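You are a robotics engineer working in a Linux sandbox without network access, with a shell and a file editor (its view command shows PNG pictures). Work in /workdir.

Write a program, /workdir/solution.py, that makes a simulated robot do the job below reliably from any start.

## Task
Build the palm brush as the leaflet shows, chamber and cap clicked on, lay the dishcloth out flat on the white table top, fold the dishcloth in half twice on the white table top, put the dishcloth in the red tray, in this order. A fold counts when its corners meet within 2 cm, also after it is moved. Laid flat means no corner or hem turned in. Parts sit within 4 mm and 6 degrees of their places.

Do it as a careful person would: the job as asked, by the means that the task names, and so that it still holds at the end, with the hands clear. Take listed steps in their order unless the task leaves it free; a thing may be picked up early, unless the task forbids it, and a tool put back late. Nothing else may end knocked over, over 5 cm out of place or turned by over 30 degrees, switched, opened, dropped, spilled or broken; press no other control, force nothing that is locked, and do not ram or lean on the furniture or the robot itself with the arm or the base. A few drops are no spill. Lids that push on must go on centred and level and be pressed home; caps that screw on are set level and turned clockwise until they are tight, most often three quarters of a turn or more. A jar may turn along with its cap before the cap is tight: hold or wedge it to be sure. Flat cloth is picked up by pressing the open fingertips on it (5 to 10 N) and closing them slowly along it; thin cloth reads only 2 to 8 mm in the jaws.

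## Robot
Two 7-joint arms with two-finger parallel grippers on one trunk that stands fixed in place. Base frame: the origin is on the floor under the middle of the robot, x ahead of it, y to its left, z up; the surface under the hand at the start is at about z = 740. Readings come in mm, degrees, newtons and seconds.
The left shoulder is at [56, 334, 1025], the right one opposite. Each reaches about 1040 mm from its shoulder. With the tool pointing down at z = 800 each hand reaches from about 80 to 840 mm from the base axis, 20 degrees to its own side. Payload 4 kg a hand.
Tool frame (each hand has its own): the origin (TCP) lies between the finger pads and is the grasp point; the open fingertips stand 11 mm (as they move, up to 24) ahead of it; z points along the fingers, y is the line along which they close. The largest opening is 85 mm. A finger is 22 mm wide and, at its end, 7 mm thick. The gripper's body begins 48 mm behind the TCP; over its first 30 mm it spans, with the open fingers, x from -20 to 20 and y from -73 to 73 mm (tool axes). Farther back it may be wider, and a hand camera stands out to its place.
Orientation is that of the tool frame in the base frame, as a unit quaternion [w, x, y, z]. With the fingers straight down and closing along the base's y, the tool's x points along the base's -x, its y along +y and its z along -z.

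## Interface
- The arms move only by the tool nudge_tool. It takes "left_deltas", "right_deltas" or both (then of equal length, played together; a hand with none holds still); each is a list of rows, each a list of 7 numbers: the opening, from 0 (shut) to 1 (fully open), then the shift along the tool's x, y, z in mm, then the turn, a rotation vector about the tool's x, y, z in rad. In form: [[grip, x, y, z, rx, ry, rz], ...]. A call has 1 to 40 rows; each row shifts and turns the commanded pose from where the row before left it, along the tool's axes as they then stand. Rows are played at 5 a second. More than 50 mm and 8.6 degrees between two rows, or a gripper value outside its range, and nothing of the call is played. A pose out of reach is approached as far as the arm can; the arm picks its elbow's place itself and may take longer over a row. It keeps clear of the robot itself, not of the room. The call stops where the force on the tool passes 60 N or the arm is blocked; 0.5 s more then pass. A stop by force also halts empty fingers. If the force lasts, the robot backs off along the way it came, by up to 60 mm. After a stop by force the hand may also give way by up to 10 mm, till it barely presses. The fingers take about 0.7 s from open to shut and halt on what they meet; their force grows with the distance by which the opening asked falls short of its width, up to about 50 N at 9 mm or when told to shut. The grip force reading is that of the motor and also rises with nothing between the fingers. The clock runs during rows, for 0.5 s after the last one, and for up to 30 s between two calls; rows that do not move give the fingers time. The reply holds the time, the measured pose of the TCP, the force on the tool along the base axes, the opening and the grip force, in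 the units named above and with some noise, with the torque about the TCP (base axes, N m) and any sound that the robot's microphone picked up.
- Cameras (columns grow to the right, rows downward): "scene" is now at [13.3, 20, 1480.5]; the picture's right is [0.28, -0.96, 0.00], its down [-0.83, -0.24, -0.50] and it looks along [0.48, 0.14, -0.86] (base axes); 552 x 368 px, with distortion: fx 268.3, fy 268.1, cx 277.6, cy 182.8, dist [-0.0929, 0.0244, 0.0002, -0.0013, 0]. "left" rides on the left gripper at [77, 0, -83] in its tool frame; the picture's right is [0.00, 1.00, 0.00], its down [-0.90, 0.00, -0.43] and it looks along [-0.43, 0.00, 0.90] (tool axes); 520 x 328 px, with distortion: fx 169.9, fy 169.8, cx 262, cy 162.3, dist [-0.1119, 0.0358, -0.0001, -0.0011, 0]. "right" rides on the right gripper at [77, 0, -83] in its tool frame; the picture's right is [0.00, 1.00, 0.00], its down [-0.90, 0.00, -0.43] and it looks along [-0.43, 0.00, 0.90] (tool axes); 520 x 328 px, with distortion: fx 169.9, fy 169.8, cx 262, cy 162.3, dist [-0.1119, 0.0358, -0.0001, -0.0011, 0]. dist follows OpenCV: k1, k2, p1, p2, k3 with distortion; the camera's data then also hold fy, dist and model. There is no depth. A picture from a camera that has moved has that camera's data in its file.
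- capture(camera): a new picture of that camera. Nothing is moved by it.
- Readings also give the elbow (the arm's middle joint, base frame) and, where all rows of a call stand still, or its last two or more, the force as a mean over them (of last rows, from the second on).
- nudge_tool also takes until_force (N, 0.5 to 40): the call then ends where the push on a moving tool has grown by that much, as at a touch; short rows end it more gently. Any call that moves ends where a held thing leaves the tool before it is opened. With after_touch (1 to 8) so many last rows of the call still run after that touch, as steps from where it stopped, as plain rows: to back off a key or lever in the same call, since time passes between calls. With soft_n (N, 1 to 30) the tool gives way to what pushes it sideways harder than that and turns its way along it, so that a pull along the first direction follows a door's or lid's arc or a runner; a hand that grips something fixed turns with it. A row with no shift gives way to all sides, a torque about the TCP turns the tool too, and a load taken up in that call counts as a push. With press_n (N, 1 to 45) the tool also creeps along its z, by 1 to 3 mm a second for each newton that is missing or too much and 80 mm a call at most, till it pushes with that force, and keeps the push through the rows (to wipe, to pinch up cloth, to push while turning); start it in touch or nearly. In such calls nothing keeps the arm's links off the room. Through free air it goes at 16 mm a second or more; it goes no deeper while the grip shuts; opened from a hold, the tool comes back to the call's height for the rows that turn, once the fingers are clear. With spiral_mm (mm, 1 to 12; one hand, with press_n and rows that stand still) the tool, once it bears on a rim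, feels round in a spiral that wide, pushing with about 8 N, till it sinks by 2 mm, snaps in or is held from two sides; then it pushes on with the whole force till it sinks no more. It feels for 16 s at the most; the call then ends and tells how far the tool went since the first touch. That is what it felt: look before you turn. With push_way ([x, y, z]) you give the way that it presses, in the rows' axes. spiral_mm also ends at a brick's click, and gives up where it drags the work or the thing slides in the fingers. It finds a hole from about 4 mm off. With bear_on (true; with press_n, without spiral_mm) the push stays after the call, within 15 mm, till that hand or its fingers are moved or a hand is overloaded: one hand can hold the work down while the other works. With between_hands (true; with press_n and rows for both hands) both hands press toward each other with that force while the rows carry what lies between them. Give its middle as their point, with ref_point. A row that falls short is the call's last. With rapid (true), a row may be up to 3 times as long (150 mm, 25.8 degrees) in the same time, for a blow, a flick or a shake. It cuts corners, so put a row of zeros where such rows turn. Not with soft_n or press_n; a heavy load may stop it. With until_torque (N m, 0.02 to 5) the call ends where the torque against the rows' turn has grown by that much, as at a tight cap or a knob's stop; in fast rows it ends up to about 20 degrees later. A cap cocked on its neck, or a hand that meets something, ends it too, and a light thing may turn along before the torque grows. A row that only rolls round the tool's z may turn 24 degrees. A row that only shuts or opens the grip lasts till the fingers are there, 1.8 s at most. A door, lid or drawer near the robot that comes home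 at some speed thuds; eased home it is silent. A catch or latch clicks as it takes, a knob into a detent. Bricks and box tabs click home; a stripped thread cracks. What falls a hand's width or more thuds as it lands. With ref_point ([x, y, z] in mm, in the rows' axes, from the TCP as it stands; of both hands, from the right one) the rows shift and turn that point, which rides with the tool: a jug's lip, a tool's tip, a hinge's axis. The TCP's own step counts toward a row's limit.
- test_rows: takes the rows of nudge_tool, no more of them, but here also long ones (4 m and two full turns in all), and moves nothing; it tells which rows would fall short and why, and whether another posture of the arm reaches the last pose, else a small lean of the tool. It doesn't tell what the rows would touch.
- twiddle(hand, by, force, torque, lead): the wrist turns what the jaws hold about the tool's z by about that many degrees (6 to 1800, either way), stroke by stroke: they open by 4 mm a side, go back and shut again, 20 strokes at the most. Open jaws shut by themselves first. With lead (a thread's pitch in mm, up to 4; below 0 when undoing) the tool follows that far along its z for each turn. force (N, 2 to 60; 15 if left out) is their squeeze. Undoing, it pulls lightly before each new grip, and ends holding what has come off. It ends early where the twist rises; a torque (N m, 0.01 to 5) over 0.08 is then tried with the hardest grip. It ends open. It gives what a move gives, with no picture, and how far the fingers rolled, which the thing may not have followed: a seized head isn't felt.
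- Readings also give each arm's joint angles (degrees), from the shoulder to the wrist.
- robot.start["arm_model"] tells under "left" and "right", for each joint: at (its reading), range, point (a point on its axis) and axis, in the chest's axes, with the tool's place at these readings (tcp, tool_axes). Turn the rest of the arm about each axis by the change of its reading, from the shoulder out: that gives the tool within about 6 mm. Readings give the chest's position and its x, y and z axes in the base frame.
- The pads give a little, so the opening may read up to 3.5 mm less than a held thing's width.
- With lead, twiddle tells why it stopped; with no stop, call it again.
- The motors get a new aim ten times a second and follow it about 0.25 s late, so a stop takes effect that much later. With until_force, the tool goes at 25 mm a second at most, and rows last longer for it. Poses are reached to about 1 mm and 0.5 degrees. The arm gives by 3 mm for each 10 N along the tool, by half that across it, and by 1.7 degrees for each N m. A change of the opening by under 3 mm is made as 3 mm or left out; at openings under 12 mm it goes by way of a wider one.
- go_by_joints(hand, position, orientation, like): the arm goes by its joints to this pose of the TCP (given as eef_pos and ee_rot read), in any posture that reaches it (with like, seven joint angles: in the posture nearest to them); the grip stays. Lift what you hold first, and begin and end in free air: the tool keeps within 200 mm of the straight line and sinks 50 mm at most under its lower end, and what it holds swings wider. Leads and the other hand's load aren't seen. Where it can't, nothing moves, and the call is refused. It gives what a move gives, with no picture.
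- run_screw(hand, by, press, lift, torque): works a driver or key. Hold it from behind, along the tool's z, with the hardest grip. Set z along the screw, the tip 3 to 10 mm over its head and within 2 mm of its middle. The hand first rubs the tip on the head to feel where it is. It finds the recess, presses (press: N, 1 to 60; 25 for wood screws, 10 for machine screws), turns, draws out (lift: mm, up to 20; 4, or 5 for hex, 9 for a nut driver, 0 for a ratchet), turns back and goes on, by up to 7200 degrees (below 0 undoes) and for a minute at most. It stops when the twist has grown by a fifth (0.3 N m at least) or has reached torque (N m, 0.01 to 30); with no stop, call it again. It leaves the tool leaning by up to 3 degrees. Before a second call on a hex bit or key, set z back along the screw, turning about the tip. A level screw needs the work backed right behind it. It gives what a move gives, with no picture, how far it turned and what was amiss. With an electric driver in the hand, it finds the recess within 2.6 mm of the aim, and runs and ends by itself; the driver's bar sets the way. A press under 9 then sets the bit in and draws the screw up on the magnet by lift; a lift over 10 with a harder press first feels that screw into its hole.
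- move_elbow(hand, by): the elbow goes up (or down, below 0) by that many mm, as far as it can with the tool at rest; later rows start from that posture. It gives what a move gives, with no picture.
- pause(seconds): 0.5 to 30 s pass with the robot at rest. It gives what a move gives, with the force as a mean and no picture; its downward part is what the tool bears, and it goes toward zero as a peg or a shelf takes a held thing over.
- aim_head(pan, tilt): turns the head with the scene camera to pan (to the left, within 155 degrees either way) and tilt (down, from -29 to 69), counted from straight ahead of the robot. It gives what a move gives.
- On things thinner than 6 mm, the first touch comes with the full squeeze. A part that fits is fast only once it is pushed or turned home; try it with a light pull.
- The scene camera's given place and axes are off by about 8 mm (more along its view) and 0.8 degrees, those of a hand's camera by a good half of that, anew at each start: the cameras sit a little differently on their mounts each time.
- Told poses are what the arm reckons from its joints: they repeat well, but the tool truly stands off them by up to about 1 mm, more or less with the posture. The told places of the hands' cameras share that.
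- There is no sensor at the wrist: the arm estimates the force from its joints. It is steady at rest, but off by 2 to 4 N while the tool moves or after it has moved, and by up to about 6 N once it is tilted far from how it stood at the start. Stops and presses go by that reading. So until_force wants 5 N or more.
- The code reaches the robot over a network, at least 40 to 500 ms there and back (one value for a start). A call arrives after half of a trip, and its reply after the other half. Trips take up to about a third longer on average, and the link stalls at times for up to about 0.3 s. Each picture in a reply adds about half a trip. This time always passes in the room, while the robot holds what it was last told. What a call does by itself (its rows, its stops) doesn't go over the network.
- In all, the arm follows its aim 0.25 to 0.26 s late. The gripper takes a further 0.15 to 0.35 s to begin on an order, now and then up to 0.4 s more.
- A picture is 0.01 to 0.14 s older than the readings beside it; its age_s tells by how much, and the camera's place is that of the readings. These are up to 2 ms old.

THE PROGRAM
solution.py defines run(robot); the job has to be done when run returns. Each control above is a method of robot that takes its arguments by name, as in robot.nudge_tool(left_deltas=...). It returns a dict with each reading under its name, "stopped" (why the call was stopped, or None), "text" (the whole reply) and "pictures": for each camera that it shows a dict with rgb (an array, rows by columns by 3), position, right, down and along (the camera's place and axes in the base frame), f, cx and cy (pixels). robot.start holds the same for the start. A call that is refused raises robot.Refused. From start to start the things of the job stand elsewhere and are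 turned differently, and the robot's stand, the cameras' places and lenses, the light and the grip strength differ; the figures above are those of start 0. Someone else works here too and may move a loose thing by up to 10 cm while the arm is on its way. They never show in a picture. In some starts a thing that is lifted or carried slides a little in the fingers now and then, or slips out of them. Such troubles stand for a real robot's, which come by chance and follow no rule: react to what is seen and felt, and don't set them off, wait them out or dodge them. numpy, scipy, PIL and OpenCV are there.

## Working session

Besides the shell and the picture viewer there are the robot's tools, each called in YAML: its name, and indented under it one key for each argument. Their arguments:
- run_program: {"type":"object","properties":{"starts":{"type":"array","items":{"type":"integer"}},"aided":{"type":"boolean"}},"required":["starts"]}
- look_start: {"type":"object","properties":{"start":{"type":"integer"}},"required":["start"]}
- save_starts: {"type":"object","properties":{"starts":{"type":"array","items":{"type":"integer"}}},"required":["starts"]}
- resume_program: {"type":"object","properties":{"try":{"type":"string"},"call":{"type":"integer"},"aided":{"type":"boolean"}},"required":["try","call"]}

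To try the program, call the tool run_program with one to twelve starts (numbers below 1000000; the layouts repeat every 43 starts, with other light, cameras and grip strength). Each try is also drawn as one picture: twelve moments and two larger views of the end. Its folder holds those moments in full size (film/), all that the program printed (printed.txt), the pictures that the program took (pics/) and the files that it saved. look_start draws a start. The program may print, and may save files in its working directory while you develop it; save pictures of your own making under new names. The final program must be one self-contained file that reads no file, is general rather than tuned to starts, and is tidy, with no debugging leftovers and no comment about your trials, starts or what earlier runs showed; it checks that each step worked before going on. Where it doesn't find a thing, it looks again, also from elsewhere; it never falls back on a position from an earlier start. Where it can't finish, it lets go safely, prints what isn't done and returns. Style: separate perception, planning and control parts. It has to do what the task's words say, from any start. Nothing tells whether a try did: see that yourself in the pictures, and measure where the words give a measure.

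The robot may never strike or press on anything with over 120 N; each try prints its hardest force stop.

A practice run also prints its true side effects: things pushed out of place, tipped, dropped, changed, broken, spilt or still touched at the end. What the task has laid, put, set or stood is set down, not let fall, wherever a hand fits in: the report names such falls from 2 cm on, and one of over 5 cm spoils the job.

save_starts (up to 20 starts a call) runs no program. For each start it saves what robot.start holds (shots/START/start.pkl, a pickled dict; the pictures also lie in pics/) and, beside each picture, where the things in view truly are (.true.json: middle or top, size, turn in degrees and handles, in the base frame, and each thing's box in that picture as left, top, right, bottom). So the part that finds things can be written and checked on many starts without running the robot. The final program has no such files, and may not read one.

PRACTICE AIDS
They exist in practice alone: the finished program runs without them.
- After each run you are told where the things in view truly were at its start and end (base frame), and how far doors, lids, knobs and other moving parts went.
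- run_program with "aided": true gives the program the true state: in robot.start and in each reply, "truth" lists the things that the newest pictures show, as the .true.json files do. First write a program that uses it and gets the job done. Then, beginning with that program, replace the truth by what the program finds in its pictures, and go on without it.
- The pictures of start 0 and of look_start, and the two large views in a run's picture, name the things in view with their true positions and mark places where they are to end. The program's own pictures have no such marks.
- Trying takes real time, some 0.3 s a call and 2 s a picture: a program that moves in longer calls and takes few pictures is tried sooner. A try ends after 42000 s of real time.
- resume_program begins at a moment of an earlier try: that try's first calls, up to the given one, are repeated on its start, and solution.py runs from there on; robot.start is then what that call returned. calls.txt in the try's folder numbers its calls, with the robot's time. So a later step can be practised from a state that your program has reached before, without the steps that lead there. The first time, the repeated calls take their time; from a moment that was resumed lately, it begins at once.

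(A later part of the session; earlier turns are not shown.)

```bash
cd /workdir && wc -l f/*.py d/*.py && cat mk
```

```text
    42 f/00_head.py
   122 f/10_geometry.py
   148 f/20_view.py
    72 f/25_tray.py
   109 f/27_parts.py
   169 f/30_cloth.py
    96 f/50_reach.py
    43 f/52_brushplan.py
   308 f/54_clothplan.py
   168 f/56_edgeplan.py
   222 f/60_control.py
   103 f/62_fingers.py
    83 f/70_job.py
   161 f/72_brush.py
   249 f/74_cloth.py
    17 f/80_run.py
    17 d/brush.py
    46 d/cl.py
    37 d/cloth.py
    38 d/common.py
   108 d/eg.py
    18 d/fl.py
    30 d/flat.py
    33 d/full.py
    67 d/fv.py
    15 d/ir.py
    28 d/ld.py
    43 d/mf.py
    21 d/pat.py
    20 d/post.py
     4 d/probe.py
    39 d/rf.py
    48 d/stat.py
    26 d/survey.py
     3 d/t1.py
     1 d/t2.py
     5 d/t3.py
     6 d/t4.py
     8 d/t5.py
     6 d/t6.py
    10 d/tl.py
     1 d/v.py
  2790 total
#!/bin/bash
cd /workdir
python - "$@" <<'P'
import sys,glob
s='\n\n'.join(open(f).read().rstrip('\n')+'\n' for f in sorted(glob.glob('f/*.py')))
if len(sys.argv)>1: s+='\n\n'+open('d/common.py').read()+''.join('\n'+open('d/'+n+'.py').read() for n in sys.argv[1:])
open('solution.py','w').write(s); compile(s,'solution.py','exec')
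P
```

```bash
cd /workdir && cat f/74_cloth.py
```

```text
class ClothFolder:
    """Spreads the dishcloth, folds it twice and lays it in the tray."""

    def __init__(self, arms, lookout, brush):
        self.arms, self.lookout, self.brush, self.hands = arms, lookout, brush, ClothHands(arms)
        tray = lookout.search(find_tray, "tray")
        self.bench = Bench(persist("measure the table", self.measure_table, 3, arms.park), tray, brush)
        self.expected = None  # where the cloth should be
        self.lengths = None  # of the folded cloth's left and right sides
        self.folds = 0
        self.turns = 0  # quarter turns since the last fold
        self.draws = 0  # since the cloth was last lifted
        self.smoothed = False  # likewise
        self.hangs = 0  # by anything but two open corners

    def work(self):
        persist("slide the dishcloth", lambda: self.slide(self.locate()), 3, self.let_go)
        self.finish()

    def finish(self):
        """Look at the cloth and do the step that it calls for, until it lies folded in the tray."""
        for _ in range(30):
            try:
                cloth = self.survey()
                step = self.next_step(cloth)
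                if step is None:
                    return
                step(cloth)
            except Trouble as trouble:
                report(f"dishcloth: {trouble}")
                persist("let go of the dishcloth", self.let_go, 3, lambda: self.arms.rise(HANDS, 30))
        raise Trouble("could not fold the dishcloth")

    def next_step(self, cloth):
        frame, depths = cloth.frame(90), self.bench.tray.depths(cloth.outline)
        if np.mean(depths > 0) > 0.1:
            return None if self.folds == 2 and depths.min() > 0 and frame.fits((125, 170), (125, 170), 30) else self.fetch
        if not self.smoothed and frame.fits((272, 312), (272, 312), 19) and cloth.area > 0.93 * CLOTH_SIDE ** 2:
            return self.smooth
        if frame.fits((281, 308), (281, 308), 14.5) and cloth.area > 0.955 * CLOTH_SIDE ** 2:
            return self.fold_once
        hidden = 45 if cloth.outline[:, 0].min() < self.bench.table.front + 6 else 0
        if self.folds == 1 and frame.fits((132, 165), (280 - hidden, 315), 25):
            return self.fold_again
        if self.folds == 2 and frame.fits((130, 175), (125 - hidden, 175), 30):
            return self.turn if self.turns < 2 else self.put_in_tray
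        return self.spread

    # Looking

    def measure_table(self):
        rough = self.lookout.search(find_table, "table")
        self.arms.fly(survey_poses(np.array([rough.front + 70, rough.right + 140]), 900))
        table = refine_table([self.arms.look(hand) for hand in HANDS], rough)
        if table is None:
            raise Trouble("its edges are not to be seen")
        return table

    def update_tray(self):
        """Look for the tray without moving; return whether it stands where it stood."""
        old = self.bench.tray
        tray = find_tray(*map(self.arms.look, HANDS)) or find_tray(self.arms.look("scene"))
        if tray is None:
            raise Trouble("the tray is not to be seen")
        if norm(tray.centre - old.centre) < 10 and abs(wrap(tray.yaw - old.yaw, 90)) < 6:
            return True
        self.bench = Bench(self.bench.table, tray, self.brush)
        return False

    def locate(self):
        return self.lookout.search(lambda view: find_cloth([view], self.bench.table, 3.0), "dishcloth")

    def survey(self):
        """Look at the cloth with both hands' cameras."""
        centre = self.locate().centre if self.expected is None else self.expected
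        self.expected = None
        if any(map(self.arms.wound, HANDS)):
            self.arms.park()
        for z in (872, 900, 950):
            self.arms.fly(survey_poses(centre, z), over=872)
            self.arms.raise_elbows(22)
            cloth = find_cloth([self.arms.look(hand) for hand in HANDS], self.bench.table)
            if cloth and cloth.whole:
                self.expected = cloth.centre
                return cloth
            centre = (cloth or self.locate()).centre
        raise Trouble("the cloth is not wholly in view")

    def approach(self, poses, cloth):
        """Bring the open fingers down to the cloth and make sure that it still lies as it was seen."""
        self.arms.fly({hand: pose.raised(45) for hand, pose in poses.items()}, over=865)
        self.arms.move({hand: pose.raised(12) for hand, pose in poses.items()}, step=12.0)
        self.confirm(cloth)

    def confirm(self, cloth):
        now = find_cloth([self.arms.look(hand) for hand in HANDS], self.bench.table)
        if now is None or cloth.likeness(now) < 0.3:
            raise Trouble("the cloth has been moved")

    # Spreading

    def slide(self, cloth):
        goal = plan_slide(cloth, self.bench)
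        self.arms.fly({"left": parked("left")})
        pose = Pose.at_tip(at_height(cloth.centre, TABLE_Z + 14), -90, width=40.0)
        self.hands.drag(sliding({"right": reaching("right", pose)}, [goal - cloth.centre]))
        self.expected = goal + [40, 0]

    def spread(self, cloth):
        """Hang the cloth by two open corners. Where it has none, draw some out, or else hang it by what sticks out."""
        self.folds = 0
        for plan in plans_for_spreading(cloth, self.bench, clean=True):
            return self.hang(*plan)
        drawing = plan_drawing(cloth, self.bench) if self.draws < 2 else None
        if drawing:
            return self.draw_apart(cloth, *drawing)
        plans = list(itertools.islice(plans_for_spreading(cloth, self.bench, clean=False), 1 + self.hangs % 3))
        self.hangs += 1
        return self.hang(*plans[-1]) if plans else self.slide(cloth)

    def fetch(self, cloth):
        """Lift a cloth that lies badly on the tray back onto the free table."""
        pose = plan_fetch(cloth, self.bench)
        self.arms.fly({"left": parked("left")})
        self.arms.fly({"right": pose.raised(50)})
        self.hands.pinch({"right": pose}, 8)
        self.arms.rise(["right"], 100)
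        self.let_go()

    def draw_apart(self, cloth, way, shift):
        self.draws += 1
        self.hands.drag(way)
        self.expected = cloth.centre + shift * 2 / 3

    def hang(self, pinches, hold):
        """Take the cloth up with both hands, let it hang and lay it out."""
        arms, hands = self.arms, self.hands
        lay = plan_lay(hold, SPREADING, self.bench)
        arms.fly({hand: pose.raised(50) for hand, pose in pinches.items()}, over=865)
        hands.pinch(pinches, 9)
        hands.check()
        arms.move({hand: reaching(hand, pose.spread(0).raised(110)) for hand, pose in pinches.items()}, step=20.0)
        hands.carry(replace(hold, middle=(hold.middle + lay.centre) / 2), lay)
        lay = hands.stretch(lay)
        hands.lay_down(lay)
        hands.unpinch({hand: unit(lay.hold.forward + toward(lay.hold.line) * SIDE[hand]) for hand in HANDS})
        self.draws, self.smoothed = 0, False
        self.expected = lay.centre

    def smooth(self, cloth):
        """Stroke the corners of the spread cloth flat, first the far ones."""
        self.smoothed, corners = True, cloth.frame(90).corners
        for pair in corners[[[1, 0], [2, 3]]]:
            ways = {hand: unit(corner - corners.mean(axis=0)) for hand, corner in zip(HANDS, pair)}
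            poses = {hand: plan_smoothing(hand, corner, ways[hand], self.bench) for hand, corner in zip(HANDS, pair)}
            poses = {hand: pose for hand, pose in poses.items() if pose}
            if poses:
                self.hands.smooth(poses, {hand: ways[hand] for hand in poses})

    # Folding

    def fold_once(self, cloth):
        """Take the flat cloth by the middles of two opposite hems, so that it hangs doubled, and lay it down."""
        hands, hold = self.hands, hold_across(cloth.frame(90))
        pinches, lay = hold.pinches(TABLE_Z + 8, 0, 40.0), plan_lay(hold, FIRST_FOLD, self.bench)
        self.approach(pinches, cloth)
        hands.pinch(pinches, 8)
        hands.check()
        self.folds, self.expected = 1, lay.centre
        hands.carry(hold, lay)
        hands.lay_down(lay)
        hands.leave(lay)

    def take_near_end(self, cloth):
        """Take the folded cloth's near end if it lies ready, and return how it lay; else slide it that way."""
        frame, front = cloth.frame(90), self.bench.table.front
        if cloth.outline[:, 0].min() > front + 6 or self.lengths is None:
            self.lengths = frame.sides[[1, 3]]
        folded = Folded.seen(frame, self.lengths, front)
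        slide = folded.slide(self.bench.lane)
        if slide:
            starts, ends = slide
            way = plan_presses(starts, ends, self.bench)
            if way is None:
                raise Trouble("there is no room to slide the cloth")
            self.expected = cloth.centre + (ends - starts).mean(axis=0)
            self.hands.drag(way)
            return None
        self.arms.raise_elbows(8)
        self.arms.fly(folded.hold().entering()[0], over=865)
        self.confirm(cloth)
        self.hands.take_by_faces(folded.hold())
        return folded

    def fold_again(self, cloth):
        """Turn the near end of the doubled cloth over onto the far one."""
        folded = self.take_near_end(cloth)
        if folded:
            target = folded.fold_target()
            *arc, down = folded.hold().flipping(target)
            self.folds, self.turns, self.expected = 2, 0, target.ahead(-60).middle
            self.arms.move(*arc, step=15.0, turn=8.0)
            self.arms.move(down, step=8.0)
            self.hands.put_down(target, ON_TABLE)

    def turn(self, cloth):
        """Turn the folded cloth by a quarter, to bring its corners toward the robot."""
        frame = cloth.frame(90)
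        self.expected = np.array([self.bench.table.front + 160, self.bench.lane])
        self.hands.drag(plan_turning(frame, self.expected))
        self.turns += 1

    def put_in_tray(self, cloth):
        """Take the folded cloth by its open end, which keeps its corners together, and lay it in the tray."""
        folded, arms = self.take_near_end(cloth), self.arms
        if folded:
            hold, length = replace(folded.hold(), span=folded.hold().span - SLACK), folded.hanging_length()
            arms.move(*hold.lifting(length), step=15.0, turn=8.0)
            self.hands.check()
            start, target = self.bring_to_tray(hold.ahead(80), length)
            self.expected = target.middle
            arms.move(*start.landing(target), step=10.0, turn=8.0)
            self.hands.put_down(target.ahead(LANDED), IN_TRAY)

    def bring_to_tray(self, hold, length):
        """Carry the hanging cloth up to the tray, following it if it has been moved; return the hold and that over the tray."""
        for _ in range(4):
            target = hold.over(self.bench.tray)
            start = target.before_edge(self.bench.table.front)
            self.arms.move(*hold.carrying(start, length), step=20.0)
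            self.hands.check()
            if self.update_tray():
                return start, target
            hold = start
        raise Trouble("the tray does not stay in its place")

    def let_go(self):
        """Lay down what the hands still hold, and open them."""
        arms = self.arms
        high = [hand for hand in self.hands.holding() if arms.pose(hand).tip[2] > TABLE_Z + 60][-1:]
        free = [hand for hand in HANDS if hand not in high]
        arms.set_width(free, 35)
        arms.rise(free, 40)
        for hand in high:
            arms.fly({other: parked(other) for other in free})
            self.expected, self.folds, self.draws = self.bench.middle, 0, 0
            arms.rise([hand], TABLE_Z + 400 - arms.pose(hand).tip[2])
            arms.move(*plan_trail(hand, -50, self.bench), step=20.0)
            self.hands.unpinch({hand: toward(-50)})
```

```bash
cd /workdir && cat f/56_edgeplan.py f/62_fingers.py
```

```text
OVERHANG = 24.0  # how far an end of the folded cloth is slid out over the table's front edge
EDGE_GAP = 15.0  # from that edge to the middle of a finger that passes it
SIDE_BITE = 19.0  # how far the fingers reach in from the cloth's sides
SLACK = 12.0  # left in the end between the hands, since a taut one creases
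LANDED = 58.0  # from the tray's middle to the fingers when they have laid the cloth in it
DRAWN = np.array([2.0, 7.0])  # from the far corners to where the near ones come to lie on them

# The second fold, as (share of the way, height, roll, lean).
FLIP = ((0.02, 22, 10, 52), (0.22, 78, 60, 54), (0.47, 130, 90, 57), (0.74, 86, 135, 54), (0.96, 30, 175, 50), (1, 13, 180, 50))
# Ways of letting go, as (mm ahead, mm back to the sides, height, roll, lean).
ON_TABLE = ((0, 0, 13, 180, 50), (0, 38, 13, 180, 50), (0, 42, 70, 180, 45))
IN_TRAY = ((0, 0, 17, 155, 33), (22, 10, 22, 155, 33), (26, 20, 80, 155, 33))


@dataclass(frozen=True)
class SideHold:
    """How the hands, leaning in from the sides, have all layers of one end by their faces.

    The middle and the span are those of the lower fingertips; line is the heading from the right hand to the left.
    """

    middle: np.ndarray
    line: float
    span: float

    @staticmethod
    def between(left, right):
        """The hold at these points of the cloth's sides."""
        return SideHold((left + right) / 2, heading(left - right), norm(left - right) - 2 * SIDE_BITE)

    @property
    def forward(self):
        return toward(self.line - 90)

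    def ahead(self, by):
        return replace(self, middle=self.middle + self.forward * by)

    def over(self, tray):
        """The same hold in the middle of the tray, square to it."""
        return replace(self, middle=tray.centre, line=90 + wrap(tray.yaw - 90, 90))

    def blend(self, other, share):
        return SideHold(*(a + (b - a) * share for a, b in zip(vars(self).values(), vars(other).values())))

    def poses(self, height, roll, lean, width=0.0, back=0.0):
        """Both hands, rolled from 0 (the end points to the robot) through 90 (up) to 180 (away)."""
        poses = {}
        for hand in HANDS:
            out = toward(self.line) * SIDE[hand]
            tip = at_height(self.middle + out * (self.span / 2 + back), TABLE_Z + height)
            pose = Pose.at_tip(tip, self.line - 90 + SIDE[hand] * (180 + roll), out * lean, width)
            upward = pose.axes[:, 1] * np.sign(round(pose.axes[2, 1], 3))
            poses[hand] = reaching(hand, pose.shifted(upward * width / 2), toward(0))
        return poses

    def entering(self):
        """Down beside the overhang and in under it."""
        return [self.poses(height, 0, 45, 56, back) for height, back in ((50, 34), (-18, 34), (-18, 0))]

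    def closing(self):
        """The lower fingers rise to the table's level while the upper ones come down."""
        return [self.poses(2 - 20 * share, 0, 52 - 7 * share, 56 * share) for share in (*np.linspace(1, 0, 8)[1:], 0, 0)]

    def flipping(self, target):
        """In an arc to the target, turning the end over."""
        slack = replace(self, span=target.span)
        return [slack.blend(target, share).poses(*stop) for share, *stop in FLIP]

    def lifting(self, length):
        """Up until the cloth of this length hangs free."""
        return [self.ahead(ahead).poses(*stop) for ahead, *stop in (
            (3, 22, 10, 52), (25, 70, 50, 54), (70, 135, 90, 57), (80, length + 60, 90, 57))]

    def before_edge(self, front):
        """The hold behind this one from which the cloth hangs down in front of the table."""
        start = replace(self, line=float(np.clip(self.line, 80, 100)))
        x = front - 26 - CLOTH_SIDE / 4 * abs(start.forward[1])
        return start.ahead((x - self.middle[0]) / start.forward[0])

    def carrying(self, target, length):
        """With the cloth of this length hanging, to above the target."""
        return [self.blend(target, share).poses(length + 50, 90, 50) for share in np.linspace(0, 1, 9)[1:]]

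    def landing(self, target):
        """Down in front of the table, then over its edge and the tray's rim to the tray's middle, the target.

        The cloth trails all the way; layers that touch down tip first would fold under.
        """
        return [self.poses(70, 100, 48), self.blend(target, 0.3).poses(64, 125, 45), target.poses(54, 145, 40),
                target.ahead(38).poses(38, 155, 35), target.ahead(LANDED).poses(*IN_TRAY[0][2:])]

    def leaving(self, way):
        """The upper fingers rise; then the lower ones are drawn out from under the cloth."""
        return [self.ahead(ahead).poses(*stop, 24, back) for ahead, back, *stop in way]


@dataclass(frozen=True)
class Folded:
    """The folded cloth, its open hems on the right, with its far and near corners (left, right)."""

    far: np.ndarray
    near: np.ndarray
    front: float  # the table's edge

    @staticmethod
    def seen(frame, lengths, front):
        """From the frame of what lies on the table and the whole lengths of its sides."""
        far = frame.corners[[1, 0]]
        ways = frame.corners[[2, 3]] - far
        return Folded(far, far + ways * (lengths / np.linalg.norm(ways, axis=1))[:, None], front)

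    @property
    def lengths(self):
        return np.linalg.norm(self.far - self.near, axis=1)

    @property
    def ways(self):
        return (self.far - self.near) / self.lengths[:, None]

    @property
    def overhangs(self):
        return (self.front - self.near[:, 0]) / self.ways[:, 0]

    def points(self, from_near):
        """The points of the two sides that lie this far from the near corners."""
        return self.near + self.ways * np.reshape(from_near, (-1, 1))

    def hold(self):
        return SideHold.between(*self.points(self.overhangs - EDGE_GAP))

    def fold_target(self):
        """The hold that lays the near corners on the far ones."""
        left, right = self.points(self.lengths - self.overhangs + EDGE_GAP) + DRAWN
        return SideHold.between(right + unit(left - right) * (self.hold().span + 2 * SIDE_BITE - SLACK), right)

    def hanging_length(self):
        return float(np.mean(self.lengths - self.overhangs + EDGE_GAP))

    def slide(self, lane):
        """Where to press and where to slide to (left hand, right hand) next; None once it lies ready.

        It goes sideways into the lane first, then out over the edge; the hands are on the side that leads.
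        """
        middle, across = (self.far + self.near).mean(axis=0) / 2, unit(self.near[0] - self.near[1])
        if abs(middle[1] - lane) > 16 or abs(heading(self.ways.sum(axis=0))) > 7:
            side = int(middle[1] > lane)
            inward = 1 if side else -1
            reach = (self.lengths[side] - 30, max(self.overhangs[side], 0) + 30)
            starts = np.array([self.points(length)[side] + across * inward * 28 for length in reach])
            y = lane - inward * (norm(self.near[0] - self.near[1]) / 2 - 28)
            return starts, np.array([[starts[1, 0] + reach[0] - reach[1], y], [starts[1, 0], y]])
        if np.abs(self.overhangs - OVERHANG).max() > 10:
            reach = np.maximum(self.overhangs, OVERHANG) + 16
            starts = self.points(reach) + np.outer([-20, 20], across)
            return starts, np.column_stack([self.front + reach - OVERHANG, starts[:, 1]])
        return None


def plan_turning(frame, goal):
    """The stops that turn the folded cloth clockwise by a quarter and take its middle to the goal, pressing on a diagonal."""
    left, right = frame.corners[[2, 0]]
    start, line, radius = (left + right) / 2, heading(left - right), norm(left - right) / 2 - 42
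    stops = []
    for share in np.linspace(0, 1, 15):
        middle, out = start + (goal - start) * share, toward(line + (45 - line) * share)
        stops.append({hand: reaching(hand, Pose.at_tip(at_height(middle + out * SIDE[hand] * radius, TABLE_Z + 12),
                                                       heading(out) - 90 + SIDE[hand] * 180, out * SIDE[hand] * 12)) for hand in HANDS})
    return stops
class ClothHands:
    """What the fingers can do with cloth."""

    def __init__(self, arms):
        self.arms = arms

    def shut(self, hands):
        """Shut the fingers, anew where they stalled with little force."""
        arms = self.arms
        arms.set_width(hands, 0)
        for _ in range(2):
            weak = [hand for hand in hands if arms.squeeze(hand) < 25]
            if weak:
                arms.move({hand: arms.pose(hand).opened(arms.width(hand) + 3.2) for hand in weak})
                arms.set_width(weak, 0)

    def pinch(self, poses, force):
        """Press the open fingertips on the cloth and draw them together along it."""
        arms, width = self.arms, max(pose.width for pose in poses.values())
        arms.move(poses, step=12.0, within=25.0)
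        arms.press(poses, force, [width] * 4 + [*np.arange(width - 7, 8.2, -7), 5])
        self.shut(list(poses))

    def take_by_faces(self, hold):
        """From beside the overhang, put a finger under each of its corners and close on them."""
        above, beside, under = hold.entering()
        self.arms.move(beside, step=15.0)
        self.arms.move(under, step=8.0)
        self.arms.move(*hold.closing())
        self.shut(HANDS)
        if len(self.holding()) < 2:
            self.arms.move(*hold.closing()[::-1], under, beside, above, step=12.0)
            raise Trouble("a hand missed the cloth's end")

    def put_down(self, hold, way):
        """Let go of the end that was held by its faces, and take the hands away."""
        opened, *away = hold.leaving(way)
        self.arms.move(hold.poses(*way[0][2:], 12), opened)
        self.arms.set_width(HANDS, 24)
        self.arms.move(*away, step=8.0)
        self.arms.travel(hold.poses(200, 135, way[-1][-1], 24, 50))
        self.arms.park()

    def holding(self):
        return [hand for hand in HANDS if self.arms.asked_width[hand] == 0 and self.arms.width(hand) >= 0.7]

    def check(self):
        if len(self.holding()) < 2:
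            raise Trouble("a hand holds too little of the cloth")

    def tension(self, line):
        return float((self.arms.force("right") - self.arms.force("left"))[:2] @ toward(line)) / 2

    def stretch(self, lay):
        """Part the hands until the cloth between them is taut; return the lay with that span."""
        slack = self.tension(lay.hold.line)
        while lay.hold.span < WIDE_HOLD.span:
            span = min(lay.hold.span + (8 if lay.hold.span > 225 else 14), WIDE_HOLD.span)
            wider = replace(lay, hold=replace(lay.hold, span=span))
            self.arms.move(*wider.stops(lay.stroke.down[:1]), within=20.0)
            if self.tension(lay.hold.line) - slack > 3.5:
                self.arms.move(*lay.stops(lay.stroke.down[:1]))
                break
            lay = wider
        return lay

    def carry(self, hold, lay):
        """Lift the cloth and bring it to the start of the lay."""
        way = lay.way_from(hold)
        self.arms.move(way[0], step=20.0)
        self.check()
        self.arms.move(*way[1:], step=25.0)
        self.check()

    def lay_down(self, lay):
        self.arms.move(*lay.stops(lay.stroke.down[1:]), step=15.0)

    def leave(self, lay):
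        self.arms.set_width(HANDS, lay.stroke.opening)
        self.arms.move(*lay.stops(lay.stroke.away, lay.stroke.opening), step=12.0)

    def stroke_out(self, outward, length, pull=0.0):
        """Open the fingers on the table: the inner ones stay, or follow by pull, and the outer ones draw the corners flat."""
        widths = [0, 0, 0, *np.linspace(8, length, 10)]
        self.arms.press(outward, 7, widths, {hand: way * (length / 2 + pull) for hand, way in outward.items()})
        self.arms.rise(outward, 40)

    def unpinch(self, outward):
        self.stroke_out(outward, CORNER_BITE + CORNER_FLAP - 2)

    def smooth(self, poses, outward):
        self.arms.fly({hand: pose.raised(40) for hand, pose in poses.items()}, over=865)
        self.arms.move(poses, step=12.0, within=25.0)
        self.arms.press(poses, 8, [0] * 3)
        self.stroke_out(outward, SMOOTHED, 6.0)

    def drag(self, way):
        """Press on the cloth at the first stop and slide it along the table through the others."""
        arms = self.arms
        arms.fly({hand: reaching(hand, pose.tip_at(TABLE_Z + 75)) for hand, pose in way[0].items()}, over=865)
        arms.move(way[0], step=12.0, within=40.0)
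        arms.press_along(way, 8)
        arms.rise(way[0], 80)
```

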